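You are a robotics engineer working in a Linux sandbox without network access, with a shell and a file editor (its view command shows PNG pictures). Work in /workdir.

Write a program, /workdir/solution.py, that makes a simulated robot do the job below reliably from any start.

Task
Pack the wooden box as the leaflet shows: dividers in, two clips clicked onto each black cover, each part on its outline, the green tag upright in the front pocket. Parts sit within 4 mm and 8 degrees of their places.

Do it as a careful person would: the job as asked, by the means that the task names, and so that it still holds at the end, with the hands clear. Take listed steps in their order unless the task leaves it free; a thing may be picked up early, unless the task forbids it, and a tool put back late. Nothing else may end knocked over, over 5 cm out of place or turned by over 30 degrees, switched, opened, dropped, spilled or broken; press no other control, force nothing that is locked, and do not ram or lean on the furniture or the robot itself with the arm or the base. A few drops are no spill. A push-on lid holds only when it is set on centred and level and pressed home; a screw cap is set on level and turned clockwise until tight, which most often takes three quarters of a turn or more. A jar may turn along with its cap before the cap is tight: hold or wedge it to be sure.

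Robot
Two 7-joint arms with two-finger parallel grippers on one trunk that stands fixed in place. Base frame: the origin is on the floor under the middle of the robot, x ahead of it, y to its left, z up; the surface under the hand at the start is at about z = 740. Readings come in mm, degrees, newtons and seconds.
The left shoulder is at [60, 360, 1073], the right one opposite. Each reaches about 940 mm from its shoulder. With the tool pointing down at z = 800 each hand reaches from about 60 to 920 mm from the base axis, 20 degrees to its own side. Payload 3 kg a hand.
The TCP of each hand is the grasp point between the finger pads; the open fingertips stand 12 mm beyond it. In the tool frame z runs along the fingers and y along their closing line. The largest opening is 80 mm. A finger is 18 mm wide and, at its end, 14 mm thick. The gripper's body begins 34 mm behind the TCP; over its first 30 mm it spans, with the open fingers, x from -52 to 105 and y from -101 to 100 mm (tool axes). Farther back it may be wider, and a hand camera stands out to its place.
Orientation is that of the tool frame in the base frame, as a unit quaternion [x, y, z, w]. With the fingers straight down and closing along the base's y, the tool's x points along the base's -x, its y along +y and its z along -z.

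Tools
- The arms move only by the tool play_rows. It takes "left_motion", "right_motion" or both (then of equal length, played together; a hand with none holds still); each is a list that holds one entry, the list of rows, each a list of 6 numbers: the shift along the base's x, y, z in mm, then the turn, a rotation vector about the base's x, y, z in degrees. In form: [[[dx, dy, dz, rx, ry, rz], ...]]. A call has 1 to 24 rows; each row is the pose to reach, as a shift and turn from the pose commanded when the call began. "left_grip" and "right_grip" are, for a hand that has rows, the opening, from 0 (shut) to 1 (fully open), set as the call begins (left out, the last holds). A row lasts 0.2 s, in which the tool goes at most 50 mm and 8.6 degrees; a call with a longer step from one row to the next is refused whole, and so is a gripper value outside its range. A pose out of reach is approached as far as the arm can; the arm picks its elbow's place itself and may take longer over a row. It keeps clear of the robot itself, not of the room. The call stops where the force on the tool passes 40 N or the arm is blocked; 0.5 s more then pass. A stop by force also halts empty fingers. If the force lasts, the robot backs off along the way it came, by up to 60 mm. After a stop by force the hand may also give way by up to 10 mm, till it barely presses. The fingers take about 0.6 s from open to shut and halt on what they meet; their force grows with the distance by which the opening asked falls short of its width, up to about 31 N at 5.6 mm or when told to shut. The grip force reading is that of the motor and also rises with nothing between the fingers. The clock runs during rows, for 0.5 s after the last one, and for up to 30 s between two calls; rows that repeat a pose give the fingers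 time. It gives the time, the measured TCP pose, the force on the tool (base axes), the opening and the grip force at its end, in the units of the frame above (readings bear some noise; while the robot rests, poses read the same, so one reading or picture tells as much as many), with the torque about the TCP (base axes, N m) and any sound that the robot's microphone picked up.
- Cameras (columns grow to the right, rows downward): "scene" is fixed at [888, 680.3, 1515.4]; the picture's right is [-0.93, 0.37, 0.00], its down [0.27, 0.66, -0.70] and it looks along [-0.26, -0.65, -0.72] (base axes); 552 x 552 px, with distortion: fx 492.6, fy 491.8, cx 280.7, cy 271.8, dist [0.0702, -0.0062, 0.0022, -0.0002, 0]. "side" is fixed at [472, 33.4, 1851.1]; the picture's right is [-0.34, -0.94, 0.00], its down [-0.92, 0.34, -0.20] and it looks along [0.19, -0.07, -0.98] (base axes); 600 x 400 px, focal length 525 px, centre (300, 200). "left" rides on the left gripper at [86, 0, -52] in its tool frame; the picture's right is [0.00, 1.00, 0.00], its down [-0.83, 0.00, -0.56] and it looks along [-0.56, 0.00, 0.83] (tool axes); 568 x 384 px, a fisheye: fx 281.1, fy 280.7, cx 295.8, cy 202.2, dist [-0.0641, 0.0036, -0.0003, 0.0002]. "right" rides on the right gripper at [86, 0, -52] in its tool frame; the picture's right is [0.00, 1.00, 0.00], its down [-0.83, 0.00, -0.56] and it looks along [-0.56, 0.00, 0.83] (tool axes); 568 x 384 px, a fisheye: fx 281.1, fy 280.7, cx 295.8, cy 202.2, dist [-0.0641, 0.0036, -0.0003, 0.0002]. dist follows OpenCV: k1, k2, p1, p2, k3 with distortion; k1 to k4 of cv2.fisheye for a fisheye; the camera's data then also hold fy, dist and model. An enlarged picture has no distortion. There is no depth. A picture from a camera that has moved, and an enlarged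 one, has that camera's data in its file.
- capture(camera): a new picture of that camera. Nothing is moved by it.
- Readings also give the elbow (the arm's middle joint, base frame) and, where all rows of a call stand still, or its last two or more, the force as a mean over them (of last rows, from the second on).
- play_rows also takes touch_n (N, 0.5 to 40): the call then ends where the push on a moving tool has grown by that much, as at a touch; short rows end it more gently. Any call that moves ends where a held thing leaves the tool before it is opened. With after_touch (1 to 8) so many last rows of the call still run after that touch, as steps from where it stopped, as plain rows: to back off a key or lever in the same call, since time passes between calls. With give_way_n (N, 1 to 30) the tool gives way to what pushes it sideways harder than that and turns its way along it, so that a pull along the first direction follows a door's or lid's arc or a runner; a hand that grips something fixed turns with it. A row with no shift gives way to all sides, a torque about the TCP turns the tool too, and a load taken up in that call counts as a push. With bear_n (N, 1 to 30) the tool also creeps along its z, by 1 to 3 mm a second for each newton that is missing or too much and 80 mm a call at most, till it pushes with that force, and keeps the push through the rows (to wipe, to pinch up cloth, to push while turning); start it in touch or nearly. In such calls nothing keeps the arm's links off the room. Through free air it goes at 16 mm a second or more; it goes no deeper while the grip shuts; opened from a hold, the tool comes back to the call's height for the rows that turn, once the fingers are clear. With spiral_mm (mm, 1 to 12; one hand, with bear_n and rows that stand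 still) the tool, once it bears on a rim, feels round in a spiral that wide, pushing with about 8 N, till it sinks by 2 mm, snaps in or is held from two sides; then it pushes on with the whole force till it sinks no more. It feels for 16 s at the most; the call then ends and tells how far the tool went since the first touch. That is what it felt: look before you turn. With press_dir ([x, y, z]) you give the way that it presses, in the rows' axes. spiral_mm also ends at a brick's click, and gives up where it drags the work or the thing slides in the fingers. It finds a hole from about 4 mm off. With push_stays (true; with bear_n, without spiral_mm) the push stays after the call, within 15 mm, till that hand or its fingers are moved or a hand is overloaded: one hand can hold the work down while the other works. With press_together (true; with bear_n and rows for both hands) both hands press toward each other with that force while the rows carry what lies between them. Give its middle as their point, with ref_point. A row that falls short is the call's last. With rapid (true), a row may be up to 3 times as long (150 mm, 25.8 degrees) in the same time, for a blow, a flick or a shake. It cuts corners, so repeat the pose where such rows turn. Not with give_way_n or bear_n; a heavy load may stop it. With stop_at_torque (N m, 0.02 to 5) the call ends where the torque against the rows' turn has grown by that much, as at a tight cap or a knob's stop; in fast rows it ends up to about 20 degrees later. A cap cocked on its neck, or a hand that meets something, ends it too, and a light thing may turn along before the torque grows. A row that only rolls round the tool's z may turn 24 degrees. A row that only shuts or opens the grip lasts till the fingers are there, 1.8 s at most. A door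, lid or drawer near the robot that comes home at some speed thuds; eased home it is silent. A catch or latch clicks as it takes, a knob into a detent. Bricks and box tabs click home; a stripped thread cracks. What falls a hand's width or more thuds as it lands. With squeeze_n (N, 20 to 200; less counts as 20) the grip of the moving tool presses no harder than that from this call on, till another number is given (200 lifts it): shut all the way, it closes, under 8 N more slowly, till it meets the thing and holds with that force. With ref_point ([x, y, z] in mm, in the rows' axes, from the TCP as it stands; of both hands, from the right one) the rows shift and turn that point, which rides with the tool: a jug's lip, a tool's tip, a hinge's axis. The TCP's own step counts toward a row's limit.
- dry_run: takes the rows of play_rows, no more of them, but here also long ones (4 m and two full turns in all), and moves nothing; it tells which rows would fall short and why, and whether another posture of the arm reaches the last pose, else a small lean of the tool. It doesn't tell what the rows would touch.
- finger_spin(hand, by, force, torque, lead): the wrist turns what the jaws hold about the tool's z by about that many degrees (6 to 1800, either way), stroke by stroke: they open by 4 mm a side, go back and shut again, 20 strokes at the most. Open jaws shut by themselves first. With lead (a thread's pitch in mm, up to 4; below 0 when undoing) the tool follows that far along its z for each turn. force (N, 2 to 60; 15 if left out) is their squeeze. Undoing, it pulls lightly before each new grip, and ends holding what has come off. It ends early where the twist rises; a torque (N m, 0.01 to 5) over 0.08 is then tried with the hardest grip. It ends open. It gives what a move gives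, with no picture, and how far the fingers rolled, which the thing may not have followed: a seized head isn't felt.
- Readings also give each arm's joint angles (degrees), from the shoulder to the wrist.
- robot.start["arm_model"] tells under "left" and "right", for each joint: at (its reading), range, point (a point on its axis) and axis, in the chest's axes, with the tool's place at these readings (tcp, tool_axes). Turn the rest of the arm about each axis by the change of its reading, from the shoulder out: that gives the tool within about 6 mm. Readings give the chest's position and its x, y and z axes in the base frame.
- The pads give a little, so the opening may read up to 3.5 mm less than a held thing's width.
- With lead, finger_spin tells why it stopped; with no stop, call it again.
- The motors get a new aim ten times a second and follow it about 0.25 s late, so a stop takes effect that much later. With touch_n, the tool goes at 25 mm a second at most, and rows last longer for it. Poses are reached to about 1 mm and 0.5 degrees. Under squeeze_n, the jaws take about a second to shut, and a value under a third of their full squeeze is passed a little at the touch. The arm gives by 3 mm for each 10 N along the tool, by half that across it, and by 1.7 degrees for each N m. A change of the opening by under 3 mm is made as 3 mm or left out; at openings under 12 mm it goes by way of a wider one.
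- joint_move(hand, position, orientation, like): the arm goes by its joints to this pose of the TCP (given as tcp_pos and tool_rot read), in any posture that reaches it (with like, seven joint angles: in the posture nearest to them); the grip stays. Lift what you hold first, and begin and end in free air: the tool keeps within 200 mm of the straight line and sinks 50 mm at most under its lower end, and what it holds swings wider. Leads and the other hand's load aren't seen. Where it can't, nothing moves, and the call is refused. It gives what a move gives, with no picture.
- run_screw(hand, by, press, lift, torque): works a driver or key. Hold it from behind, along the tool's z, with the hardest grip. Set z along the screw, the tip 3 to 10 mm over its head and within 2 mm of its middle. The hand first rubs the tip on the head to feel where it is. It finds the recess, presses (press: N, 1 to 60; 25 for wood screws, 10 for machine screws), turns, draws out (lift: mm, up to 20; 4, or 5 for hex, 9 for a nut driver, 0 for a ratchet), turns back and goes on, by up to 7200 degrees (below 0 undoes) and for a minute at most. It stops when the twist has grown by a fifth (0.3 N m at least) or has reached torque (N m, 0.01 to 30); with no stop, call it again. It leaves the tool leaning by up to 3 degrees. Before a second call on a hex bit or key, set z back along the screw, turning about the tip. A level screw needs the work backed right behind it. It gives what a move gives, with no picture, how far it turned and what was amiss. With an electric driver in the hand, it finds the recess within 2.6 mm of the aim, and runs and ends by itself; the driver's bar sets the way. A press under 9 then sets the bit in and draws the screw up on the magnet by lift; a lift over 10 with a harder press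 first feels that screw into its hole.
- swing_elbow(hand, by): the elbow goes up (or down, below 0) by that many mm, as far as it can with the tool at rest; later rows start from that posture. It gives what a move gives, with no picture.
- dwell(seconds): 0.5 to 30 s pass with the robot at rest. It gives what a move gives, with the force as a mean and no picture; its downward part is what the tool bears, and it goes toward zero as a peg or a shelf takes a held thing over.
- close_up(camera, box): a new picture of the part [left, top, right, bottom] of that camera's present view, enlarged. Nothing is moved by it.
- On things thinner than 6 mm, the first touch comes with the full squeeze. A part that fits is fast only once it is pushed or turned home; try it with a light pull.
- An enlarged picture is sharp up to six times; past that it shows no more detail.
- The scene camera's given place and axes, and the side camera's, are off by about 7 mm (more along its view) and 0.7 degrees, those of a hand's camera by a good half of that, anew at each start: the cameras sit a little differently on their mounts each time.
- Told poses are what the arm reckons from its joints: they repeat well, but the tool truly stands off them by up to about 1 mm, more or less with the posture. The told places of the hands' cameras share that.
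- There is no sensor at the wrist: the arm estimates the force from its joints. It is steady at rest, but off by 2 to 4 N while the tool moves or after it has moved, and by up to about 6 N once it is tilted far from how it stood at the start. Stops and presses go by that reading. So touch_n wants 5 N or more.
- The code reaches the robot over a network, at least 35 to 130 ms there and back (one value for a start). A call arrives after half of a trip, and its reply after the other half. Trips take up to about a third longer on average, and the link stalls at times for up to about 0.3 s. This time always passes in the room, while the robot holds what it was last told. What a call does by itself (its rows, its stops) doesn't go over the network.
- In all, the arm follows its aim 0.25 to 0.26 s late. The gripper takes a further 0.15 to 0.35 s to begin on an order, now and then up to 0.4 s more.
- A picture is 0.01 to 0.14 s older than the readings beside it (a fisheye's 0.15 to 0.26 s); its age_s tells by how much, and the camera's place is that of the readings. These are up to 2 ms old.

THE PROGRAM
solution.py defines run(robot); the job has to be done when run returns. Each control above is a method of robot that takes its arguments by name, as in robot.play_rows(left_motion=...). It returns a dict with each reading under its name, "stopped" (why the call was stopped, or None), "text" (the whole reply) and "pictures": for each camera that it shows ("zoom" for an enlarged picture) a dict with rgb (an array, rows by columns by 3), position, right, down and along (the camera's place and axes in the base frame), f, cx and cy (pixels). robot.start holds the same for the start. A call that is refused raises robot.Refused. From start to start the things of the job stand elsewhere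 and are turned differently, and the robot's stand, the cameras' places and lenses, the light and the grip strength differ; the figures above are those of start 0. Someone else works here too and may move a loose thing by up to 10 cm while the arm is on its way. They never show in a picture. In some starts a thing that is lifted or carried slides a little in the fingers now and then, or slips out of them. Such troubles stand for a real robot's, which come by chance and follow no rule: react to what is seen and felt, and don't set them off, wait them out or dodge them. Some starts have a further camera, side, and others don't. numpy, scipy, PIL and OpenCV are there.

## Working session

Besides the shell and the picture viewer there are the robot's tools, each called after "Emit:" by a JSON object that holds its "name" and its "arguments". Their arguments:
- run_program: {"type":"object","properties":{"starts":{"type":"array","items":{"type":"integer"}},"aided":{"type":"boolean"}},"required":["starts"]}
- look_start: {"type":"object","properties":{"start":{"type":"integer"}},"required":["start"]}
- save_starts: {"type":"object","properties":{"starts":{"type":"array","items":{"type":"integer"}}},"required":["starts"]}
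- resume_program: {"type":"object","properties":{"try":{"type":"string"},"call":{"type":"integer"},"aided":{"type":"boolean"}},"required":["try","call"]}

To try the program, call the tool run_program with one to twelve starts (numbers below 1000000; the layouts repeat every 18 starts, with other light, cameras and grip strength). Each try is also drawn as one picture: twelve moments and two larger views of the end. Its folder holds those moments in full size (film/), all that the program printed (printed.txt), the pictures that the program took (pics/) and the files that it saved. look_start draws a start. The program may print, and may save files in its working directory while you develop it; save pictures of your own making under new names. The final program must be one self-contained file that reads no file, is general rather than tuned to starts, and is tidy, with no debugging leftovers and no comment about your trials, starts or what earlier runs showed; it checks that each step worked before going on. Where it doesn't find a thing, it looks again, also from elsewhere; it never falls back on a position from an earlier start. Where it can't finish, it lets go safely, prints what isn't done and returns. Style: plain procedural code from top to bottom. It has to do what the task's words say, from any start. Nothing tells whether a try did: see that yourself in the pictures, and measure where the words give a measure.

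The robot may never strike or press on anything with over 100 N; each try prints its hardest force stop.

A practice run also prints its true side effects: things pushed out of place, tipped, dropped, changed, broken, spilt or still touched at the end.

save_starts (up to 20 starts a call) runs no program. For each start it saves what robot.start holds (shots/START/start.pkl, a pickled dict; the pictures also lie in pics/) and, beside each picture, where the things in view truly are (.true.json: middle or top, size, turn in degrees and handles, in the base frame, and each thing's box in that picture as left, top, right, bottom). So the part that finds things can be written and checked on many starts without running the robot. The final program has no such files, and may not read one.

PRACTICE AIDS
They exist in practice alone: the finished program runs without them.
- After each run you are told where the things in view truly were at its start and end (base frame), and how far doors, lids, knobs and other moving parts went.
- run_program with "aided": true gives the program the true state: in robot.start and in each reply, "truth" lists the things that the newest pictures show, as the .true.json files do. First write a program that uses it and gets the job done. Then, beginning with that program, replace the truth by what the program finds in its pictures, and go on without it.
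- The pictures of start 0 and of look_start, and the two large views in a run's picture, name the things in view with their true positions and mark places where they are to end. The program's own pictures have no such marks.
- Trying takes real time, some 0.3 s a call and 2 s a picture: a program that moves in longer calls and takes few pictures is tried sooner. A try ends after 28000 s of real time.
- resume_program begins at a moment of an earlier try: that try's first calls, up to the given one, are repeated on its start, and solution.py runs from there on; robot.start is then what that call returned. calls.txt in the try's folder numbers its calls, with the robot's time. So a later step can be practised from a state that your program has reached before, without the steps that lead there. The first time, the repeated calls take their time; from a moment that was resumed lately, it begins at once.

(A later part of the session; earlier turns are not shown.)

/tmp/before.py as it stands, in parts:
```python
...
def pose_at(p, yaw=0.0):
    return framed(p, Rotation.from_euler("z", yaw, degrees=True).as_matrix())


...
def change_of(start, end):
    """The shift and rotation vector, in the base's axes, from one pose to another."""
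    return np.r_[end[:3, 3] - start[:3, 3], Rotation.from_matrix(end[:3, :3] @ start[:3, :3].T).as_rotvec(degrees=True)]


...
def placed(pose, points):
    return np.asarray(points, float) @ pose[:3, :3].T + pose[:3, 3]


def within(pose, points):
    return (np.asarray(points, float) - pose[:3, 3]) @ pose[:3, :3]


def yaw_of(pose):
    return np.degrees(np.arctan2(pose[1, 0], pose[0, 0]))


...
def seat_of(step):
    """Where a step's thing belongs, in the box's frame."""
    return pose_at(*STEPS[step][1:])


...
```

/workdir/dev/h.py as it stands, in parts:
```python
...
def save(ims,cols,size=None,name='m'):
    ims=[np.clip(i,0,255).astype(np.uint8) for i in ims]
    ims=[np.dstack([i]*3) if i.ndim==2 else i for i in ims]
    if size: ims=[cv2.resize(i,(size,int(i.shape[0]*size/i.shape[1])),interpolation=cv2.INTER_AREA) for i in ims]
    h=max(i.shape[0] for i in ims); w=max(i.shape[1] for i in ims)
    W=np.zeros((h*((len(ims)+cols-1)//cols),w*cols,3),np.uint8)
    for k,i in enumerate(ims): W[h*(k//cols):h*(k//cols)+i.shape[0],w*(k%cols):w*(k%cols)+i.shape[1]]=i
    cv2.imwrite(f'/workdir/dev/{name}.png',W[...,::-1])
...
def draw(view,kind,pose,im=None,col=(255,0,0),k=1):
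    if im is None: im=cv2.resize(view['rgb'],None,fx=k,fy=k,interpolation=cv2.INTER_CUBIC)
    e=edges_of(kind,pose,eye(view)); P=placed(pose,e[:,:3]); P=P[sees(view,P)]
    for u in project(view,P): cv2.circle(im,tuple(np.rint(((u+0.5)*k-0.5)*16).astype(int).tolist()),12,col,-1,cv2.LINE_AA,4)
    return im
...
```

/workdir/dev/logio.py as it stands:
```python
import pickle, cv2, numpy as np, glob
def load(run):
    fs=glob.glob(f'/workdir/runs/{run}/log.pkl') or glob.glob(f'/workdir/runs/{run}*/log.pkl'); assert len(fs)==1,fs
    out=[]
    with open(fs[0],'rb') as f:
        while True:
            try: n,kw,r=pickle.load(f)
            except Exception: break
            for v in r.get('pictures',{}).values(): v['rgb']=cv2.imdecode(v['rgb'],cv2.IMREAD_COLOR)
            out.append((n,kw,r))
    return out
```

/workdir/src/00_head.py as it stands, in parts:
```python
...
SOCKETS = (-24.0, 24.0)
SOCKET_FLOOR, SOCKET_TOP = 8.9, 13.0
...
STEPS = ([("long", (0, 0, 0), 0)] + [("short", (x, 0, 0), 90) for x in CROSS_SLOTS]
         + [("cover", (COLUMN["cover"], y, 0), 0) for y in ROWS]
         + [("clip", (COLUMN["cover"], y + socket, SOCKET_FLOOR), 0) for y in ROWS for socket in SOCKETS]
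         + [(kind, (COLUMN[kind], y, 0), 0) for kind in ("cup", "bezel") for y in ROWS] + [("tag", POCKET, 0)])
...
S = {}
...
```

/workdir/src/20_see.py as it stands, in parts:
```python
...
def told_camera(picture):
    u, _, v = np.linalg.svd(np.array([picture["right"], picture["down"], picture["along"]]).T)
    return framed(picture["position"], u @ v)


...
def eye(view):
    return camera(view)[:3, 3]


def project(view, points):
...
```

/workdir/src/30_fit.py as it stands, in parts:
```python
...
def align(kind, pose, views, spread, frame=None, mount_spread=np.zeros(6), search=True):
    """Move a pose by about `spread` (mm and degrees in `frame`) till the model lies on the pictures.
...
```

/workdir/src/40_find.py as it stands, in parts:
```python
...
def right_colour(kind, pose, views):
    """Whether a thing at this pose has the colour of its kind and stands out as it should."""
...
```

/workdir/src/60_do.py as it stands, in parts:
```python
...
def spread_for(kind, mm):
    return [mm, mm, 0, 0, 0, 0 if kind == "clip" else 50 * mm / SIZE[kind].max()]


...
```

```bash
cd /workdir; cat src/70_run.py; cat dev/chk.py; cat dev/t41.py; ls runs | tail -15
```

```text
# ------------------------------------------------------------------ the job

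def begin(robot):
    start = robot.start
    S.clear()
    S.update(robot=robot, read=start, heard="", box=None, things=[], rack=[], stand=[], load=None,
             tried=[], empty=[], attempts=[0] * len(STEPS), clicked=set(),
             room=np.zeros(grid(MAP_LOW, MAP_HIGH, MAP_PITCH).shape[:2]))
    S["aim"] = {hand: tool_pose(hand) for hand in SIDE}
    S["shoulder"] = {hand: np.array(start["arm_model"][hand]["point"][0]) + start["chest position"] for hand in SIDE}
    S["posture"] = {hand: start[hand + "_joint angles"] for hand in SIDE}
    S["lens"] = {hand: start["pictures"][hand] for hand in SIDE}
    S["told mount"] = {hand: np.linalg.inv(tool_pose(hand)) @ told_camera(S["lens"][hand]) for hand in SIDE}
    S["mount"] = dict(S["told mount"])


def work():
    """Do the steps in their order, and at the end look once more at the parts on their outlines."""
    survey()
    blocked = []
    for _ in range(50):
        step = steps_left()[0]
        if not pack(step):
            if blocked.count(step) == 2:
                raise Stuck("no way was found to bring a " + STEPS[step][0])
            blocked.append(step)
            survey()
        for thing in [] if steps_left() else packed(*COLUMN):
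            check(nearer_hand(S["box"][:3, 3]), thing)
        if not steps_left():
            return
    raise Stuck("too many attempts have failed")


def clear_away():
    """Set down what is still held and take both hands away from the box."""
    if S["load"]:
        try:
            put_anywhere(0)
        except Lost:
            unload()
    for hand in SIDE:
        use(hand)


def run(robot):
    begin(robot)
    for stage in (work, clear_away):
        try:
            stage()
        except Exception as reason:
            print("Stopped:", reason)
    print("Not packed: " + ", ".join(STEPS[step][0] for step in steps_left()) if steps_left() else "The box is packed.")
# lines: start box(x y yaw) | cover cup bezel cover cup bezel tag (x y z yaw each) | clips (x y z)
import sys,numpy as np
for l in sys.stdin:
    if not l.strip(): continue
    a,b,c=l.split('|'); s,bx,by,yaw=map(float,a.split()); P=np.array(b.split(),float).reshape(7,4); C=np.array(c.split(),float).reshape(4,3)
    best=None
    for y in yaw+np.linspace(-.5,.5,5):
        r=np.radians(y); R=np.array([[np.cos(r),-np.sin(r)],[np.sin(r),np.cos(r)]]); Q=(P[:,:2]-[bx,by])@R-[0,4.5]
        G=np.array([(x,np.sign(q[1])*55) for x,q in zip((-96,0,96)*2,Q)]+[(85,-122.5)]); e=np.linalg.norm(Q-G,axis=1)
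        if y==yaw: mid=e
        best=e if best is None else np.maximum(best,e)
    turn=np.abs((P[:,3]-yaw+90)%180-90); z=np.abs(P[:,2]-[757,765,758,757,765,758,792]).max()
    soc=[p[:2]+k*24*np.array([-np.sin(np.radians(p[3])),np.cos(np.radians(p[3]))]) for p in P[[0,3]] for k in(-1,1)]
    ce=np.linalg.norm(C[:,None,:2]-np.array(soc),axis=2).min(0).max()
    print(int(s),'parts off %.1f (worst with rounding %.1f) tag %.1f turn %d z %d clips %.1f z %d'%(mid[:6].max(),best[:6].max(),mid[6],turn.max(),z,ce,np.abs(C[:,2]-771).max()),mid.round(1))
from h import *
import json
def pic(n):
    f=glob.glob(f'/workdir/runs/034_start179/pics/{n}_*.png')[0]; j=json.load(open(f[:-4]+'.json')); rgb=cv2.imread(f)[...,::-1].copy()
    return dict(j,rgb=rgb,colour=rgb.astype(np.float32),hand='left',tool=told_camera(j),blocks=[((0,0,-900),(1,1,-899))])
S.update(mount={'left':np.eye(4)},things=[dict(kind=STEPS[s][0],step=s,pose=np.eye(4),on=None) for s in range(3)],load=None,grey={'left':np.log([140,138,130])})
box=pose_at([585,-242,750],-2)@pose_at([0,4.5,0]); ims=[]
for n in(421,458):
    S['box']=box; S['mount']={'left':np.eye(4)}; v=pic(n)
    b,q,_=align('box',box,[v],[6,6,4,0.5,0.5,1.5]); b,q,_=align('box',b,[v],[2,2,2,0.5,0.5,0.5])
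    v['tool']=box@np.linalg.inv(b)@v['tool']
    for mm in(3,4,6):
        c,qq,sh=align('cover',box@seat_of(4),[v],spread_for('cover',mm)); o=np.linalg.inv(box@seat_of(4))@c
        print(n,'box q %.2f'%q,mm,'cover off',o[:2,3],'turn %.1f q %.2f'%(yaw_of(o),qq),'contrast %.2f'%socket_contrast(c,[v]),[placed(o,[0,y,0])[:2]-[0,y] for y in SOCKETS])
    ims.append(crop(v,draw(v,'cover',c,k=3),c[:3,3],170,3,500))
    w=pic(n+1); w['tool']=box@np.linalg.inv(b)@w['tool']; ims.append(cv2.resize(draw(w,'cover',c),(500,500)))
save(ims,4)
033_start15
033_start16
033_start17
034_start168
034_start169
034_start170
034_start171
034_start172
034_start173
034_start174
034_start175
034_start176
034_start177
034_start178
034_start179
```

```bash
cd /workdir; sed -n 440,480p runs/034_start179/calls.txt | cut -c1-230; ls runs/034_start179/pics | grep -E '^4[2-7][0-9]_.*png'; cat dev/h.py
```

```text
440 802.9 s play_rows
441 803.9 s play_rows
442 805.0 s play_rows
443 806.0 s play_rows
444 809.4 s play_rows
445 811.3 s play_rows
446 812.6 s play_rows
447 814.4 s play_rows
448 815.9 s play_rows
449 817.5 s play_rows
450 821.4 s play_rows
451 821.5 s capture
452 823.4 s play_rows
453 823.5 s capture
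454 825.6 s play_rows
455 825.8 s capture
456 836.4 s play_rows
457 841.1 s play_rows
458 841.2 s close_up
459 844.6 s play_rows
460 844.7 s close_up
461 848.2 s play_rows
462 848.3 s close_up
463 851.6 s play_rows
464 851.7 s close_up
465 861.2 s play_rows
466 865.5 s joint_move
467 866.5 s play_rows
468 871.0 s play_rows
469 871.2 s close_up
470 874.5 s play_rows
471 874.6 s close_up
472 878.2 s play_rows
473 878.3 s close_up
474 881.6 s play_rows
475 881.8 s close_up
476 894.5 s play_rows
477 898.9 s joint_move
478 901.6 s play_rows
479 902.6 s play_rows
480 908.2 s play_rows
420_zoom.png
421_left.png
422_zoom.png
423_zoom.png
458_left.png
459_zoom.png
465_zoom.png
473_zoom.png
474_right.png
475_zoom.png
477_zoom.png
478_right.png
479_zoom.png
import sys,glob,time
sys.path.insert(0,'/workdir/dev')
from logio import load
import numpy as np
np.set_printoptions(precision=2,suppress=True,linewidth=200)
for f in sorted(glob.glob('/workdir/src/*.py')): exec(compile(open(f).read(),f,'exec'))
def init(L):
    st=L[0][2]
    S.clear()
    S.update(tried=[],empty=[],read=st,aim={},heard='',box=None,things=[],rack=[],stand=[],load=None,lens={h:st['pictures'][h] for h in SIDE},shoulder={h:np.array(st['arm_model'][h]['point'][0])+st['chest position'] for h in SIDE})
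    S['told mount']={h:np.linalg.inv(tool_pose(h))@told_camera(st['pictures'][h]) for h in SIDE}
    S['mount']={h:m.copy() for h,m in S['told mount'].items()}
def views(run):
    L=load(run); init(L); V=[]
    for i,(n,kw,r) in enumerate(L):
        if 'left_tcp_pos' in r: S['read']=r
        if n in('capture','close_up') and kw['camera'] in SIDE:
            v=view_of(kw['camera'],r['pictures']['zoom' if n=='close_up' else kw['camera']]); v['call']=i; v['kw']=kw; v['truth']=r.get('truth'); v['width']=width(kw['camera']); V.append(v)
    return L,V
def truth(run):
    import json
    s=int(run.split('start')[1])%18; T={}
    for f in glob.glob(f'/workdir/shots/{s}/pics/*.true.json'):
        for t in json.load(open(f))['things']: T[(t['name'],tuple(t['centre']))]=t
    return list(T.values())
def save(ims,cols,size=None,name='m'):
    ims=[np.clip(i,0,255).astype(np.uint8) for i in ims]
    ims=[np.dstack([i]*3) if i.ndim==2 else i for i in ims]
    if size: ims=[cv2.resize(i,(size,int(i.shape[0]*size/i.shape[1])),interpolation=cv2.INTER_AREA) for i in ims]
    h=max(i.shape[0] for i in ims); w=max(i.shape[1] for i in ims)
    W=np.zeros((h*((len(ims)+cols-1)//cols),w*cols,3),np.uint8)
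    for k,i in enumerate(ims): W[h*(k//cols):h*(k//cols)+i.shape[0],w*(k%cols):w*(k%cols)+i.shape[1]]=i
    cv2.imwrite(f'/workdir/dev/{name}.png',W[...,::-1])
RUNS=['012_start%d'%s for s in(1,2,3,4,5,6,8,11,14,16)]

def draw(view,kind,pose,im=None,col=(255,0,0),k=1):
    if im is None: im=cv2.resize(view['rgb'],None,fx=k,fy=k,interpolation=cv2.INTER_CUBIC)
    e=edges_of(kind,pose,eye(view)); P=placed(pose,e[:,:3]); P=P[sees(view,P)]
    for u in project(view,P): cv2.circle(im,tuple(np.rint(((u+0.5)*k-0.5)*16).astype(int).tolist()),12,col,-1,cv2.LINE_AA,4)
    return im
def crop(view,im,p,span,k=1,size=300):
    u=project(view,p)*k; r=view['f']*span/2/np.linalg.norm(eye(view)-p)*k
    M=np.array([[2*r/size,0,u[0]-r],[0,2*r/size,u[1]-r]])
    return cv2.warpAffine(im,M,(size,size),flags=cv2.INTER_LINEAR|cv2.WARP_INVERSE_MAP)
NAMES={'wooden set box':'box','long divider':'long','short divider':'short','green lot tag':'tag','black trim cover':'cover','grey pull cup':'cup','silver switch bezel':'bezel','white cover clip':'clip'}
def tpose(t):
    k=NAMES.get(t['name'])
    if k=='box': return pose_at([*t['centre'][:2],750],t['yaw'])@pose_at([0,4.5,0])
    return pose_at([*t['centre'][:2],t['foot_top_z'][0]],t['yaw'])
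def six(P): return np.r_[P[:3,3],Rotation.from_matrix(P[:3,:3]).as_rotvec(degrees=True)]
def plot(curves,w=1400,h=380,step=1):
    im=np.full((h,w,3),255,np.uint8); X=np.concatenate([c[0] for c in curves]); Y=np.concatenate([c[1] for c in curves])
    fx=lambda x:(x-X.min())/(np.ptp(X))*(w-40)+20; fy=lambda y:h-25-(y-Y.min())/np.ptp(Y)*(h-35)
    for t in np.arange(np.ceil(X.min()),X.max(),step):
        cv2.line(im,(int(fx(t)),0),(int(fx(t)),h-20),(220,220,220)); cv2.putText(im,'%g'%t,(int(fx(t))-8,h-5),0,0.35,(0,0,0))
    cols=[(200,0,0),(0,150,0),(0,0,220),(200,120,0),(150,0,150),(0,150,150),(0,0,0)]
    for k,(x,y) in enumerate(curves): cv2.polylines(im,[np.c_[fx(x),fy(y)].astype(np.int32)],False,cols[k%7],1,cv2.LINE_AA)
    return im
import pickle
note=lambda *a,**k:None
def fits(run,kinds=None):
    L=load(run); init(L); out=[]; f=open(f'/workdir/runs/{run}/fits.pkl','rb')
    while True:
        try: d=pickle.load(f)
        except EOFError: break
        if kinds and d['kind'] not in kinds: continue
        n,kw,r=L[d['n']]
        if n not in('capture','close_up'): continue
        pic=r['pictures']['zoom' if n=='close_up' else kw['camera']]
        d['view']=dict(pic,hand=d['hand'],tool=d['tool'],blocks=d['blocks'],colour=pic['rgb'].astype(np.float32)); d['run']=run; out.append(d)
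    return out
def refit(d,pose=None,spread=None,search=True):
    S.update(d['S']); S['mount']=dict(S['mount'])
    return align(d['kind'],d['pose'] if pose is None else pose,[d['view']],d['spread'] if spread is None else spread,d['frame'],search=search)
def rect(d,pose,z,half=(30,56),pitch=0.2):
    S.update(d['S']); g=grid(-np.array(half),half,pitch); v=d['view']
    im=sample(v['colour'],project(v,placed(pose,np.dstack([g,np.full(g.shape[:2],z)]))))
    im=np.ascontiguousarray((255*(im/255)**0.7).astype(np.uint8))
    e=edges_of(d['kind'],pose,eye(v)); e=e[np.abs(e[:,2]-z)<1.1]
    for u in (e[:,:2]+half)/pitch: cv2.circle(im,tuple(np.rint(u*16).astype(int).tolist()),14,(255,0,0),-1,cv2.LINE_AA,4)
    return im
def fits_t(run,kinds=None):
    """fits with the true pose of the nearest thing of that kind"""
    F=fits(run,kinds); L=load(run)
    for d in F:
        T=[t for t in (L[d['n']][2].get('truth') or []) if NAMES.get(t['name'])==d['kind']]
        if T:
            t=min(T,key=lambda t:np.linalg.norm(np.array(t['centre'][:2])-d['out'][0][:2,3])); d['t']=t; d['true']=tpose(t)
    return [d for d in F if 'true' in d]
def err(d,pose):
    """error of the thing's middle in the tool's x,y and base z; yaw"""
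    k=d['kind']; mid=placed(pose,[0,0,SIZE[k][2]/2]) if k!='box' else pose[:3,3]; tm=np.array(d['t']['centre']) if k!='box' else d['true'][:3,3]
    e=mid-tm; return np.r_[e@d['tool'][:3,:2],e[2],wrap(yaw_of(pose)-d['t']['yaw'],180) if k!='clip' else 0]
```

```bash
cd /workdir; sed -n 330,372p src/60_do.py; cat src/30_fit.py
```

```text
        moved, pose = np.linalg.norm((found - pose)[:3, 3]), found
        if moved < 2.5:
            break
    for slots in (S["rack"], S["stand"]) if kind in PLATES and not sure else ():
        slots[:] = [pose if np.linalg.norm((slot - pose)[:3, 3] * [1, 1, 10]) < 15 else slot for slot in slots]
    return pose


def take(job):
    """Look at the thing, grip it and lift it; False if it wasn't there or the grip failed."""
    hand, way, thing = job["hand"], job["way"], job["thing"]
    kind, on = thing["kind"], tool_on(way, job["pitch"], job["roll"])
    use(hand)
    set_grip(hand, 80)
    pose = locate(job, on)
    if pose is None:
        return False
    place(thing, pose)
    set_grip(hand, way["before"])
    up = max((-(pose @ tool_on(way, 0, roll))[:3, 2] for roll in (0, job["roll"])), key=lambda up: up[2])
    height = ((placed(pose, corners_of(kind)) - placed(pose, way["tips"])) @ up).max() + 8
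    fingers, blocks = placed(pose @ on, finger_points(way["before"])), obstacles(but=thing)
    over = shifted(pose @ on, max(height, 6 - height_over(fingers, blocks, 6)) * up)
    deeper = np.clip(height_over(fingers, blocks, 0) + 0.5, 2, 6) if way["rest"] == FLAT else 0
    if kind in PLATES or up[2] < 0.99:
        travel(hand, raised(over, 20))
    short = np.inf
    if move(hand, over, step=10, rest=1):
        if way["rest"] != UPRIGHT:
            settle(hand, over)
        short = lower(hand, shifted(pose @ on, -deeper * up)) - deeper
    if short < 2.5:
        set_grip(hand, way["hold"])
        if abs(width(hand) - way["hold"]) < 1:
            S["empty"].append(middle_of(kind, pose))
    note("take", kind, hand, short, width(hand), push(hand))
    if short >= 2.5 or not holding(hand, way):
        set_grip(hand, way["before"])
        move(hand, in_reach(hand, shifted(S["aim"][hand], 60 * up)), step=10)
        return False
    load_up(thing, job["key"])
    if deeper:
        S["load"]["pose"] = np.linalg.inv(tool_pose(hand)) @ pose

# ------------------------------------------------------------------ edge models of the things
# An edge sample is a row of: point, direction (outside on its right) and how it looks.

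def strokes(corners, looks, gap=4.0):
    corners = np.asarray(corners, float)
    steps = np.diff(corners, axis=0)
    lengths = np.linalg.norm(steps, axis=1) + 1e-9
    marks = np.r_[0, np.cumsum(lengths)]
    count = max(1, round(marks[-1] / gap))
    at = (np.arange(count) + 0.5) * marks[-1] / count
    k = np.searchsorted(marks, at) - 1
    along = steps[k] / lengths[k, None]
    return np.c_[corners[k] + along * (at - marks[k])[:, None], along, np.full(count, looks)]


def ring(half_x, half_y, radius, z, looks, middle=(0, 0), gap=4.0):
    """Samples along a level rectangle with round corners."""
    corners = [(middle[0] + sx * (half_x - radius) + radius * np.cos(a),
                middle[1] + sy * (half_y - radius) + radius * np.sin(a), z)
               for k, (sx, sy) in enumerate(((1, 1), (-1, 1), (-1, -1), (1, -1)))
               for a in np.linspace(k, k + 1, 10) * np.pi / 2]
    return strokes(corners + corners[:1], looks, gap)


def facing(edges, seen_from):
    """For each sample of a ring, the tangent of the angle by which its wall faces the eye."""
    to_eye = seen_from - edges[:, :3]
    return (to_eye[:, 0] * edges[:, 4] - to_eye[:, 1] * edges[:, 3]) / np.abs(to_eye[:, 2])


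def plate_edges(kind, seen_from, carried):
    """Both edges of a standing plate's top and its outline; the lower part only while it is carried."""
    x, y, z = SIZE[kind] / [2, 2, 1]
    rows = [ring(x, y, 0, z, ANY, gap=x / 18)]
    for end in (-1, 1):
        for face in (-1, 1):
            if (seen_from[0] * end > x) != (seen_from[1] * face > y):
                rows.append(strokes([(end * x, face * y, 2 if carried else z - 30), (end * x, face * y, z - 2)], ANY, 1.2))
        rows.append(strokes([(end * x, -1.0, z), (end * x, 1.0, z)], ANY, 0.5))
    if carried:
        foot = ring(x, y, 0, 0, ANY, gap=x / 18)
        rows.append(foot[facing(foot, seen_from) > 0.1])
    return np.vstack(rows)


def clip_edges(seen_from):
    flange, foot = ring(9.8, 9.8, 9.8, 6.0, LIGHT, gap=1.6), ring(8, 8, 8, 0.4, ANY, gap=1.6)
    flange[facing(flange, seen_from) > 0.7, 6] = ANY
    ray = seen_from - flange[:, :3]
    passing = [np.linalg.norm((flange[:, :3] + ray * ((z - 6) / ray[:, 2:]))[:, :2], axis=1) for z in (9, 13, 17, 21)]
    rows = [flange[np.min(passing, axis=0) > 7], foot[facing(foot, seen_from) > 0.75], ring(3, 3, 3, 24, LIGHT, gap=1.6)]
    if np.hypot(*seen_from[:2]) > 0.5 * seen_from[2]:
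        across = np.array([-seen_from[1], seen_from[0], 0]) / np.hypot(*seen_from[:2]) * 5.9
        rows += [strokes([side * across + [0, 0, 14], side * across + [0, 0, 20]], ANY, 1.2) for side in (-1, 1)]
    return np.vstack(rows)


def socket_edges(y, gap):
    return np.vstack([ring(r, r, r, SOCKET_TOP, looks, (0, y), gap) for r, looks in ((9.4, DARK), (11.7, LIGHT))])


def cover_edges(seen_from, clips):
    top, foot = ring(21, 47.9, 8.1, 13.7, DARK, gap=2.5), ring(20.6, 47.3, 8.5, 1.8, DARK, gap=2.5)
    rows = [top[facing(top, seen_from) <= 0], foot[facing(foot, seen_from) > 0], ring(18.7, 45.6, 7, 14.2, DARK, gap=4)]
    for y in SOCKETS:
        socket = np.array([0, y, SOCKET_FLOOR])
        filled = any(np.linalg.norm(clip - socket) < 15 for clip in clips)
        rows.append(clip_edges(seen_from - socket) + [*socket, 0, 0, 0, 0] if filled else socket_edges(y, 2.5))
    return np.vstack(rows)


def bezel_edges(pose):
    """The edges of the face that a bezel turns up; its other faces only mirror what is near them."""
    if abs(pose[2, 0]) > 0.7:
        corners = [(21.6, y, z) for y, z in ((47.2, 17), (-47.2, 17), (-47.2, 0), (47.2, 0), (47.2, 17))]
        return strokes(placed(pose_at([0, 0, 0], 180 * (pose[2, 0] < 0)), corners), ANY, 2)
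    windows = [ring(14.3, 17.7, 0, 17, ANY, (0, y), 3) * [1, 1, 1, -1, -1, -1, 1] for y in (-21, 21)]
    return np.vstack([ring(21.6, 47.2, 0, 17, ANY, gap=3)] + windows)


@functools.cache
def pieces_of(kind):
    """Points on the skin of each convex piece of a thing."""
    if kind in PLATES:
        return [lattice(corners_of(kind)[0], corners_of(kind)[-1], 8)]
    return [np.vstack([ring(*level, ANY, gap=2)[:, :3] for level in piece]) for piece in PIECES[kind]]


def outline_edges(kind, pose, seen_from):
    """The outline, in its own frame, of a thing at this pose as seen from any side, with the notches of a divider."""
    if kind == "bezel":
        return bezel_edges(pose)
    seen_from = within(pose, seen_from)
    axes = Rotation.align_vectors([seen_from], [[0, 0, 1]])[0].as_matrix()

    def flat(points):
        rays = (points - seen_from) @ axes
        return (-np.linalg.norm(seen_from) * rays[:, :2] / rays[:, 2:]).astype(np.float32)

    hulls = [piece[cv2.convexHull(flat(piece), returnPoints=False)[:, 0]] for piece in pieces_of(kind)]
    rows = []
    for hull in hulls:
        edges = strokes(np.vstack([hull, hull[:1]]), ANY, SIZE[kind].max() ** 0.5 / 3.5)
        others = [flat(other) for other in hulls if other is not hull]
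        rows.append(edges[[all(cv2.pointPolygonTest(other, spot, True) < -0.3 for other in others)
                           for spot in flat(edges[:, :3]).tolist()]])
    if abs(seen_from[1]) > np.hypot(seen_from[0], seen_from[2]):
        for x, low, high in NOTCHES.get(kind, []):
            side = 2.5 * np.sign(seen_from[1])
            rows += [strokes([(x + side, 0, low), (x + side, 0, high)], ANY, 2),
                     strokes([(x - side, 0, high), (x - side, 0, low)], ANY, 2)]
    return np.vstack(rows)


def edges_of(kind, pose, seen_from):
    """The edges, in its own frame, that a thing at this pose shows to an eye at `seen_from`."""
    seen_from = within(pose, seen_from)
    if kind == "box":
        rows = [ring(*BOX_SEAM, 0, RIM, LINE, gap=8),
                ring(*BOX_INNER, 0, RIM, ANY, gap=12), ring(*BOX_OUTER, 0, RIM, ANY, gap=12)]
        for divider in packed(*DIVIDERS):
            x, y, z = SIZE[divider["kind"]] / [2, 2, 1] - [8, 0, 0]
            rows += [strokes(placed(seat_of(divider["step"]), [(-x, side, z), (x, side, z)]), ANY, 6) for side in (-y, y)]
        return np.vstack(rows + [ring(22.3, 47.3, 4, 0, LINE, STEPS[step][1], 6)
                                 for step in steps_left() if STEPS[step][0] in COLUMN])
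    if kind == "cover":
        return cover_edges(seen_from, [within(pose, clip["pose"][:3, 3]) for clip in packed("clip")])
    if kind == "socket":
        return socket_edges(0, 1.2)
    if kind == "cup":
        return np.vstack([ring(22.1, 48, 13, 30, ANY, gap=3), ring(18.2, 44.1, 9.5, 30, DARK, gap=3)])
    if kind == "bezel":
        return bezel_edges(pose)
    return clip_edges(seen_from) if kind == "clip" else plate_edges(kind, seen_from, S["load"] is not None)


# ------------------------------------------------------------------ fitting the models to pictures

def edge_strengths(view, pixels, across, looks, unit, steps):
    """Edge strength at half units along the normal through each pixel, `steps` to either side."""
    along = across[:, ::-1] * [1, -1]
    offsets = np.arange(-steps - 8, steps + 9) / 2
    spots = (pixels[:, None, None] + unit[:, None, None, None] * (
        across[:, None, None] * offsets[:, None, None] + along[:, None, None] * np.arange(-2, 3)[:, None]))
    colour = sample(view["colour"], spots).mean(2)
    level = ndimage.uniform_filter1d(colour.mean(2), 33, axis=1, mode="wrap") + 15
    slope = ndimage.gaussian_filter1d(colour, 1.8, axis=1, order=1) * 4.5
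    dip = ndimage.gaussian_filter1d(colour.mean(2), 2.4, axis=1, order=2) * 17
    looks = looks[:, None]
    strength = np.select([looks == ANY, looks == LINE], [np.sqrt((slope ** 2).mean(2)), dip], slope.mean(2) * looks)
    return np.maximum(strength / level, 0)[:, 8:-8]


def align(kind, pose, views, spread, frame=None, mount_spread=np.zeros(6), search=True):
    """Move a pose by about `spread` (mm and degrees in `frame`) till the model lies on the pictures.

    With `mount_spread` the camera's seat on the hand is fitted too. Gives the pose, the share of the
    visible edges that were found and the share of the model that was visible."""
    frame = pose if frame is None else frame
    hand, spread = views[0]["hand"], np.r_[spread, mount_spread]
    mount, scales, back = S["mount"][hand], np.diag(spread)[spread > 0], np.linalg.inv(frame) @ pose

    def moved(x):
        S["mount"][hand] = mount @ nudge((x @ scales)[6:])
        return frame @ nudge((x @ scales)[:6]) @ back

    x, dice = np.zeros(len(scales)), np.random.default_rng(0).normal(size=(2000, len(scales)))
    for wide in (True, False, False, False)[0 if search else 1:]:
        slopes, strengths, total = [], [], 0
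        for view in views:
            now = moved(x)
            edges = (outline_edges if "marked" in view else edges_of)(kind, now, eye(view))
            total += len(edges)
            edges = edges[sees(view, placed(now, edges[:, :3]))]
            if len(edges) == 0:
                continue
            points = placed(now, edges[:, :3])
            pixels = project(view, points)
            along = project(view, placed(now, edges[:, :3] + 0.05 * edges[:, 3:6])) - pixels
            across = along[:, ::-1] * [-1, 1] / (np.linalg.norm(along, axis=1)[:, None] + 1e-9)
            unit = np.maximum(1, view["f"] / np.linalg.norm(points - eye(view), axis=1) / 2.5)
            steps = 90 if wide else 8
            strengths.append(edge_strengths(view, pixels, across, edges[:, 6], unit, steps))
            shifts = [project(view, placed(moved(x + 0.01 * e), edges[:, :3])) - pixels for e in np.eye(len(x))]
            slopes.append(np.einsum("kni,ni->nk", shifts, across) * 200 / unit[:, None])
        if sum(map(len, slopes)) < 8:
            return moved(0 * x), 0.0, 0.0
        slopes, strengths = np.vstack(slopes), np.vstack(strengths)
        scores, each = strengths / (strengths + 0.12), np.arange(len(slopes))
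        if wide:
            typical, parents = np.median(np.linalg.norm(slopes, axis=1)), x[None]
            for share in (1, 0.3, 0.15, 0.07, 0.03):
                soft = ndimage.gaussian_filter1d(scores, max(0.5, share * typical / 10), axis=1)
                trials = np.vstack([parents, parents[np.arange(len(dice)) % len(parents)] + share * dice])
                index = np.clip(np.rint(trials @ slopes.T).astype(int) + steps, 0, 2 * steps)
                ranks = np.argsort(0.002 * (trials ** 2).sum(1) - soft[each, index].mean(1))
                parents = trials[ranks[:int(2 + 60 * share)]]
            x = parents[0]
            continue
        middle = strengths[:, 1:-1]
        peaks = (middle >= strengths[:, :-2]) & (middle > strengths[:, 2:])
        k = np.argmax(peaks * scores[:, 1:-1] * np.exp(-(np.arange(1 - steps, steps) / 5) ** 2), axis=1) + 1
        a, b, c = strengths[each, k - 1], strengths[each, k], strengths[each, k + 1]
        found = peaks[each, k - 1] & (b > 0.03)
        offsets = k - steps + found * (a - c) / np.minimum(2 * (a - 2 * b + c), -1e-9)
        change = 0 * x
        for _ in range(6):
            miss = offsets - slopes @ change
            weights = found * scores[each, k] / (1 + (miss / 1.2) ** 2) * 0.3
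            change = np.linalg.solve(slopes.T * weights @ slopes + np.eye(len(x)), slopes.T * weights @ offsets - x)
        x = x + change
    clear = np.clip((b - strengths.mean(1)) / 0.05, 0, 1) * (b > 0.7 * strengths.max(1))
    return moved(x), np.mean(found * (np.abs(miss) < 2) * clear), len(slopes) / total
```

```bash
cd /workdir; ls runs/034_start179/pics | grep png | tr '\n' ' ' | cut -c1-3000; echo; cat runs/034_start179/pics/459_zoom.json; echo; grep -nE 'capture|close_up' runs/034_start179/calls.txt | awk '{printf "%s:%s ", $1, $4}' | cut -c1-3500
```

```text
000_left.png 000_right.png 000_scene.png 000_side.png 005_left.png 007_left.png 009_left.png 012_left.png 014_left.png 016_left.png 021_right.png 024_right.png 026_right.png 029_right.png 031_right.png 033_right.png 036_zoom.png 038_zoom.png 041_zoom.png 043_zoom.png 049_zoom.png 052_zoom.png 054_zoom.png 057_zoom.png 065_zoom.png 075_right.png 097_zoom.png 1001_left.png 1007_zoom.png 1009_zoom.png 1011_zoom.png 1013_zoom.png 1018_zoom.png 1020_zoom.png 1022_zoom.png 1024_zoom.png 1029_zoom.png 1031_zoom.png 1033_zoom.png 1035_zoom.png 1040_zoom.png 1042_zoom.png 1044_zoom.png 1046_zoom.png 1067_left.png 1069_left.png 106_right.png 1071_left.png 1076_zoom.png 1078_zoom.png 1080_zoom.png 1082_zoom.png 1087_zoom.png 1089_zoom.png 1091_zoom.png 1093_zoom.png 1099_zoom.png 1101_zoom.png 1103_zoom.png 1105_zoom.png 1110_zoom.png 1112_zoom.png 1114_zoom.png 1116_zoom.png 1125_zoom.png 1126_right.png 1127_zoom.png 1129_zoom.png 1130_right.png 1131_zoom.png 1133_zoom.png 1134_right.png 1135_zoom.png 1137_zoom.png 1149_right.png 1151_right.png 1153_right.png 1156_zoom.png 1159_zoom.png 1161_zoom.png 1163_zoom.png 1170_zoom.png 1172_zoom.png 1174_zoom.png 1176_zoom.png 1194_right.png 1196_right.png 1198_right.png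 1201_zoom.png 1203_zoom.png 1205_zoom.png 1207_zoom.png 1215_zoom.png 1217_zoom.png 1219_zoom.png 1221_zoom.png 1238_left.png 1240_left.png 1242_left.png 1247_zoom.png 1249_zoom.png 1251_zoom.png 1253_zoom.png 1260_zoom.png 1262_zoom.png 1264_zoom.png 1267_zoom.png 1274_zoom.png 1276_zoom.png 1278_zoom.png 127_zoom.png 1280_zoom.png 1298_left.png 1300_left.png 1302_left.png 1307_zoom.png 1309_zoom.png 1311_zoom.png 1313_zoom.png 1321_zoom.png 1323_zoom.png 1325_zoom.png 1327_zoom.png 1334_zoom.png 1336_zoom.png 1338_zoom.png 1340_zoom.png 1358_left.png 1360_left.png 1362_left.png 1366_zoom.png 1368_zoom.png 136_right.png 1370_zoom.png 1372_zoom.png 1378_zoom.png 1380_zoom.png 1382_zoom.png 1385_zoom.png 1405_right.png 1407_right.png 1409_right.png 1412_zoom.png 1414_zoom.png 1416_zoom.png 1418_zoom.png 1425_zoom.png 1427_zoom.png 1429_zoom.png 1431_zoom.png 1451_right.png 1453_right.png 1455_right.png 1460_zoom.png 1462_zoom.png 1464_zoom.png 1466_zoom.png 1473_zoom.png 1475_zoom.png 1477_zoom.png 1479_zoom.png 1497_left.png 1499_left.png 1501_left.png 1506_zoom.png 1508_zoom.png 1510_zoom.png 1513_zoom.png 1520_zoom.png 1522_zoom.png 1524_zoom.png 1526_zoom.png 1532_zoom.png 1534_zoom.png 1536_zoom.png 1538_zoom.png 1547_zoom.png 1548_right.png 1549_zoom.png 1551_zoom.png 1552_right.png 1553_zoom.png 1555_zoom.png 1556_right.png 1557_zoom.png 1559_zoom.png 1571_right.png 1573_right.png 1575_right.png 1578_zoom.png 157_zoom.png 1580_zoom.png 1582_zoom.png 1584_zoom.png 1590_zoom.png 1592_zoom.png 1594_zoom.png 1596_zoom.png 1611_right.png 1613_right.png 1615_right.png 1618_zoom.png 1620_zoom.png 1622_zoom.png 1624_zoom.png 1629_zoom.png 1631_zoom.png 1633_zoom.png 1635_zoom.png 1653_left.png 1655_left.png 1657_left.png 165_zoom.png 1663_zoom.png 1

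{"position": [539.0, -132.3, 943.9], "right": [0.4658, -0.8848, -0.0048], "down": [-0.7313, -0.388, 0.5609], "along": [-0.4981, -0.2578, -0.8279], "f": 1461.3, "cx": 217.4, "cy": 757.9, "age_s": 0.198}
4:4:capture 6:6:capture 8:8:capture 10:10:capture 12:12:capture 14:14:capture 18:18:capture 20:20:capture 22:22:capture 24:24:capture 26:26:capture 28:28:capture 30:30:close_up 32:32:close_up 34:34:close_up 36:36:close_up 40:40:close_up 42:42:close_up 44:44:close_up 46:46:close_up 52:52:close_up 60:60:capture 78:78:close_up 86:86:capture 104:104:close_up 112:112:capture 130:130:close_up 137:137:close_up 138:138:capture 151:151:capture 152:152:close_up 155:155:close_up 162:162:close_up 163:163:capture 176:176:capture 177:177:close_up 180:180:close_up 187:187:close_up 188:188:capture 189:189:close_up 190:190:close_up 216:216:capture 217:217:close_up 221:221:close_up 229:229:close_up 230:230:capture 231:231:close_up 232:232:close_up 264:264:capture 265:265:close_up 268:268:capture 269:269:close_up 274:274:close_up 281:281:close_up 282:282:capture 283:283:close_up 284:284:close_up 314:314:capture 315:315:close_up 319:319:close_up 322:322:capture 324:324:capture 326:326:capture 330:330:close_up 332:332:close_up 334:334:close_up 336:336:close_up 349:349:capture 351:351:capture 353:353:capture 357:357:close_up 359:359:close_up 361:361:close_up 363:363:close_up 369:369:close_up 376:376:close_up 377:377:capture 378:378:close_up 379:379:close_up 413:413:capture 414:414:close_up 420:420:close_up 427:427:close_up 428:428:capture 429:429:close_up 431:431:close_up 432:432:capture 433:433:close_up 435:435:close_up 436:436:capture 437:437:close_up 439:439:close_up 451:451:capture 453:453:capture 455:455:capture 458:458:close_up 460:460:close_up 462:462:close_up 464:464:close_up 469:469:close_up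 471:471:close_up 473:473:close_up 475:475:close_up 493:493:capture 495:495:capture 497:497:capture 502:502:close_up 504:504:close_up 506:506:close_up 508:508:close_up 513:513:close_up 515:515:close_up 517:517:close_up 519:519:close_up 524:524:close_up 526:526:close_up 528:528:close_up 530:530:close_up 535:535:close_up 537:537:close_up 539:539:close_up 541:541:close_up 561:561:capture 563:563:capture 565:565:capture 570:570:close_up 572:572:close_up 574:574:close_up 576:576:close_up 581:581:close_up 583:583:close_up 585:585:close_up 587:587:close_up 592:592:close_up 594:594:close_up 596:596:close_up 598:598:close_up 603:603:close_up 605:605:close_up 607:607:close_up 609:609:close_up 623:623:capture 625:625:capture 627:627:capture 630:630:close_up 632:632:close_up 634:634:close_up 636:636:close_up 641:641:close_up 643:643:close_up 645:645:close_up 647:647:close_up 664:664:capture 666:666:capture 668:668:capture 671:671:close_up 673:673:close_up 675:675:close_up 677:677:close_up 682:682:close_up 684:684:close_up 686:686:close_up 688:688:close_up 706:706:capture 708:708:capture 710:710:capture 715:715:close_up 717:717:close_up 719:719:close_up 721:721:close_up 726:726:close_up 728:728:close_up 730:730:close_up 732:732:close_up 737:737:close_up 739:739:close_up 741:741:close_up 743:743:close_up 748:748:close_up 750:750:close_up 752:752:close_up 754:754:close_up 768:768:capture 770:770:capture 772:772:capture 775:775:close_up 777:777:close_up 779:779:close_up 781:781:close_up 786:786:close_up 788:788:close_up 790:790:close_up 792:792:close_up 810:810:capture 812:812:capture 814:814:capture 819:819:close_up 821:821:close_up 823:823:close_up 825:825:close_up 830:830:close_up 832:832:close_up 834:834:close_up 836:836:close_up 841:841:close_up 843:843:close_up 845:845:close_up 847:847:close_up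 861:861:capture 863:863:capture 865:865:capture 868:868:close_up 870:870:close_
```

```bash
cd /workdir/dev; cat > t42.py <<'EOF'
from h import *
import json
def pic(n,hand='left'):
    f=glob.glob(f'/workdir/runs/034_start179/pics/{n}_*.png')[0]; j=json.load(open(f[:-4]+'.json')); rgb=cv2.imread(f)[...,::-1].copy()
    return dict(j,rgb=rgb,colour=rgb.astype(np.float32),hand='left',tool=told_camera(j),blocks=[((0,0,-900),(1,1,-899))])
S.update(mount={'left':np.eye(4)},things=[dict(kind=STEPS[s][0],step=s,pose=np.eye(4),on=None) for s in range(3)],load=None,grey={'left':np.log([140,138,130])})
box=pose_at([585,-242,750],-2)@pose_at([0,4.5,0]); ims=[]
S['box']=box; v=pic(458)
b,q,_=align('box',box,[v],[6,6,4,0.5,0.5,1.5]); b,q,_=align('box',b,[v],[2,2,2,0.5,0.5,0.5])
v['tool']=box@np.linalg.inv(b)@v['tool']
w=pic(459); w['tool']=box@np.linalg.inv(b)@w['tool']
c,qq,sh=align('cover',box@seat_of(4),[v],spread_for('cover',3))
print([ (i,STEPS[i]) for i in range(len(STEPS))])
for y in SOCKETS:
    g=c@pose_at([0,y,SOCKET_FLOOR]); print('socket',y,project(w,placed(g,[0,0,12])),w['rgb'].shape, within(g,eye(w)))
y=min(SOCKETS,key=lambda y:np.linalg.norm(project(w,placed(c@pose_at([0,y,SOCKET_FLOOR]),[0,0,12]))-np.array(w['rgb'].shape[:2])/2))
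g=c@pose_at([0,y,SOCKET_FLOOR])
for d in itertools.product((-2,0,2),(-2,0,2)):
    f,q,sh=align('clip',g@pose_at([*d,0]),[w],spread_for('clip',3)); print(d,(np.linalg.inv(g)@f)[:2,3],'%.2f %.2f'%(q,sh),right_colour('clip',f,[w]))
    if d in((0,0),(2,2),(-2,-2)): ims.append(cv2.resize(draw(w,'clip',f),(450,450)))
ims.append(cv2.resize(pic(465)['rgb'],(450,450)))
save(ims,4)
EOF
python t42.py
```

```text
[(0, ('long', (0, 0, 0), 0)), (1, ('short', (-48.0, 0, 0), 90)), (2, ('short', (48.0, 0, 0), 90)), (3, ('cover', (-96.0, -55.0, 0), 0)), (4, ('cover', (-96.0, 55.0, 0), 0)), (5, ('clip', (-96.0, -79.0, 8.9), 0)), (6, ('clip', (-96.0, -31.0, 8.9), 0)), (7, ('clip', (-96.0, 31.0, 8.9), 0)), (8, ('clip', (-96.0, 79.0, 8.9), 0)), (9, ('cup', (0.0, -55.0, 0), 0)), (10, ('cup', (0.0, 55.0, 0), 0)), (11, ('bezel', (96.0, -55.0, 0), 0)), (12, ('bezel', (96.0, 55.0, 0), 0)), (13, ('tag', (85.0, -122.5, 10.0), 0))]
socket -24.0 [550.35 475.4 ] (568, 568, 3) [ 44.36  74.77 185.4 ]
socket 24.0 [224.68 284.23] (568, 568, 3) [ 44.36  26.77 185.4 ]
(-2, -2) [ 0.04 -1.38] 0.85 1.00 True
(-2, 0) [ 0.04 -1.38] 0.85 1.00 True
(-2, 2) [ 0.04 -1.38] 0.85 1.00 True
(0, -2) [ 0.05 -1.38] 0.85 1.00 True
(0, 0) [ 0.05 -1.38] 0.85 1.00 True
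(0, 2) [ 0.05 -1.38] 0.85 1.00 True
(2, -2) [ 0.05 -1.38] 0.85 1.00 True
(2, 0) [ 0.05 -1.38] 0.85 1.00 True
(2, 2) [ 0.05 -1.38] 0.85 1.00 True
```

View /workdir/dev/m.png

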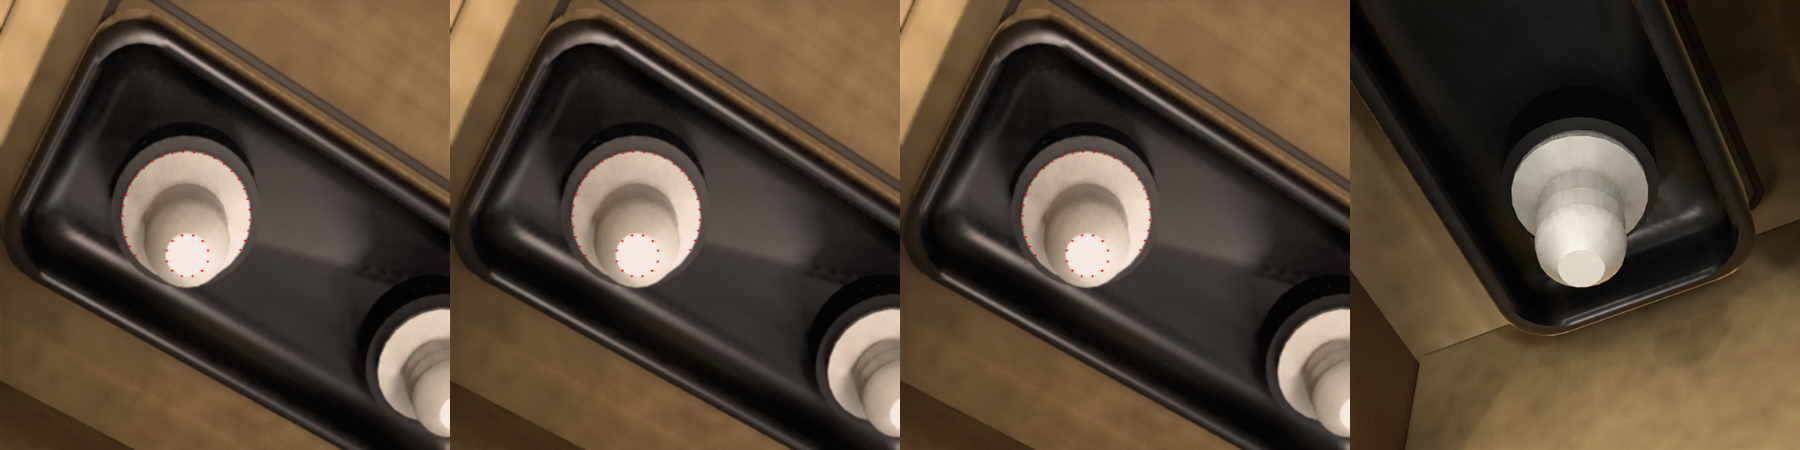

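```bash
cd /workdir/dev; grep -n "def look(" -A22 ../src/20_see.py; cat > t43.py <<'EOF'
from h import *
import json
def pic(n,hand='left'):
    f=glob.glob(f'/workdir/runs/034_start179/pics/{n}_*.png')[0]; j=json.load(open(f[:-4]+'.json')); rgb=cv2.imread(f)[...,::-1].copy()
    return dict(j,rgb=rgb,colour=rgb.astype(np.float32),hand='left',tool=told_camera(j),blocks=[((0,0,-900),(1,1,-899))])
S.update(mount={'left':np.eye(4)},things=[dict(kind=STEPS[s][0],step=s,pose=np.eye(4),on=None) for s in range(3)],load=None,grey={'left':np.log([140,138,130])})
box=pose_at([585,-242,750],-2)@pose_at([0,4.5,0]); ims=[]
def hit(w,z):
    d=np.array(w['along'])+np.array(w['right'])*(284-w['cx'])/w['f']+np.array(w['down'])*(284-w['cy'])/w['f']; e=np.array(w['position']); return e+d*(z-e[2])/d[2]
import os
names=sorted((int(f.split('_')[0]),f) for f in os.listdir('/workdir/runs/034_start179/pics') if f.endswith('png'))
print([f for n,f in names if 290<n<470])
for n,zs in((421,(422,423)),(458,(459,))):
    S['box']=box; v=pic(n)
    b,q,_=align('box',box,[v],[6,6,4,0.5,0.5,1.5]); b,q,_=align('box',b,[v],[2,2,2,0.5,0.5,0.5])
    print(n,'box told',b[:3,3],yaw_of(b),q)
    c,qq,sh=align('cover',b@seat_of(4),[v],spread_for('cover',3)); print(' cover',c[:3,3],yaw_of(c),'socket',placed(c,[0,24,0]))
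    for z in zs:
        w=pic(z); print('  zoom',z,'aimed at (box frame)',[within(b,hit(w,b[2,3]+h)) for h in (7,14,21)],'cover',within(b,c[:3,3]),'socket',within(b,placed(c,[0,24,0])))
    ims.append(draw(v,'box',b,k=2))
    for d in itertools.product((-4,0,4),(-4,0,4)):
        f,q,sh=align('box',b@pose_at([*d,0]),[v],[2,2,0,0,0,0.5]); print('   ',d,change_of(b,f)[[0,1,5]],'%.2f %.2f'%(q,sh))
save(ims,2,900)
EOF
python t43.py
```

```text
22:def look(hand, at=None, span=None):
23-    """Take a picture; with `at` and `span`, enlarged to that many mm round that point."""
24-    if at is None:
25-        return view_of(hand, S["robot"].capture(camera=hand)["pictures"][hand])
26-    whole = view_of(hand, S["lens"][hand])
27-    whole["tool"] = tool_pose(hand)
28-    rows, columns = whole["rgb"].shape[:2]
29-    half = np.clip(whole["f"] * span / 2 / np.linalg.norm(eye(whole) - at), 40, rows / 2 - 2)
30-    middle = np.clip(project(whole, at), half + 1, np.array([columns, rows]) - half - 1)
31-    box = [int(v) for v in (*(middle - half), *(middle + half))]
32-    return view_of(hand, S["robot"].close_up(camera=hand, box=box)["pictures"]["zoom"])
33-
34-
35-def camera(view):
36-    return view["tool"] @ S["mount"][view["hand"]]
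37-
38-
39-def eye(view):
40-    return camera(view)[:3, 3]
41-
42-
43-def project(view, points):
44-    q = within(camera(view), points)
['301_right.png', '302_zoom.png', '305_right.png', '306_zoom.png', '312_zoom.png', '319_zoom.png', '320_left.png', '321_zoom.png', '322_zoom.png', '353_left.png', '354_zoom.png', '359_zoom.png', '362_left.png', '364_left.png', '366_left.png', '370_zoom.png', '372_zoom.png', '375_zoom.png', '377_zoom.png', '391_left.png', '393_left.png', '395_left.png', '400_zoom.png', '402_zoom.png', '404_zoom.png', '406_zoom.png', '413_zoom.png', '420_zoom.png', '421_left.png', '422_zoom.png', '423_zoom.png', '458_left.png', '459_zoom.png', '465_zoom.png']
421 box told [ 588.22 -238.99  749.23] -2.0749047735782655 0.6911748412732382
 cover [ 494.72 -181.53  748.93] -2.817810450930791 socket [ 495.9  -157.56  749.07]
  zoom 422 aimed at (box frame) [array([-67.33,  48.16,   7.15]), array([-67.82,  50.49,  14.14]), array([-68.31,  52.81,  21.13])] cover [-95.52  54.04  -0.  ] socket [-95.21  78.04  -0.  ]
  zoom 423 aimed at (box frame) [array([-94.9 ,  77.33,   7.16]), array([-94.21,  78.4 ,  14.15]), array([-93.52,  79.48,  21.14])] cover [-95.52  54.04  -0.  ] socket [-95.21  78.04  -0.  ]
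    (-4, -4) [-0.01 -0.01 -0.01] 0.69 0.51
    (-4, 0) [-0.01 -0.   -0.  ] 0.69 0.51
    (-4, 4) [-0.    0.01  0.  ] 0.69 0.51
    (0, -4) [-0.   -0.01 -0.  ] 0.69 0.51
    (0, 0) [ 0. -0.  0.] 0.69 0.51
    (0, 4) [0.   0.01 0.  ] 0.69 0.51
    (4, -4) [ 0.01 -0.01 -0.  ] 0.69 0.51
    (4, 0) [0.01 0.   0.  ] 0.69 0.51
    (4, 4) [0.01 0.01 0.  ] 0.68 0.51
458 box told [ 587.62 -239.29  748.99] -2.173746330095392 0.7218111585471483
 cover [ 493.54 -179.6   748.97] -2.428742926345091 socket [ 494.56 -155.62  749.17]
  zoom 459 aimed at (box frame) [array([-95.96,  71.41,   6.89]), array([-94.31,  72.72,  13.87]), array([-92.66,  74.03,  20.85])] cover [-96.27  56.09  -0.  ] socket [-96.16  80.09  -0.  ]
    (-4, -4) [-0.01 -0.02 -0.01] 0.73 0.53
    (-4, 0) [-0.01 -0.   -0.  ] 0.72 0.53
    (-4, 4) [-0.    0.01  0.  ] 0.72 0.53
    (0, -4) [-0.   -0.01 -0.  ] 0.72 0.53
    (0, 0) [ 0. -0. -0.] 0.72 0.53
    (0, 4) [0.   0.01 0.  ] 0.72 0.53
    (4, -4) [ 0.   -0.01 -0.  ] 0.72 0.53
    (4, 0) [0.01 0.   0.  ] 0.72 0.53
    (4, 4) [0.01 0.02 0.01] 0.72 0.53
```

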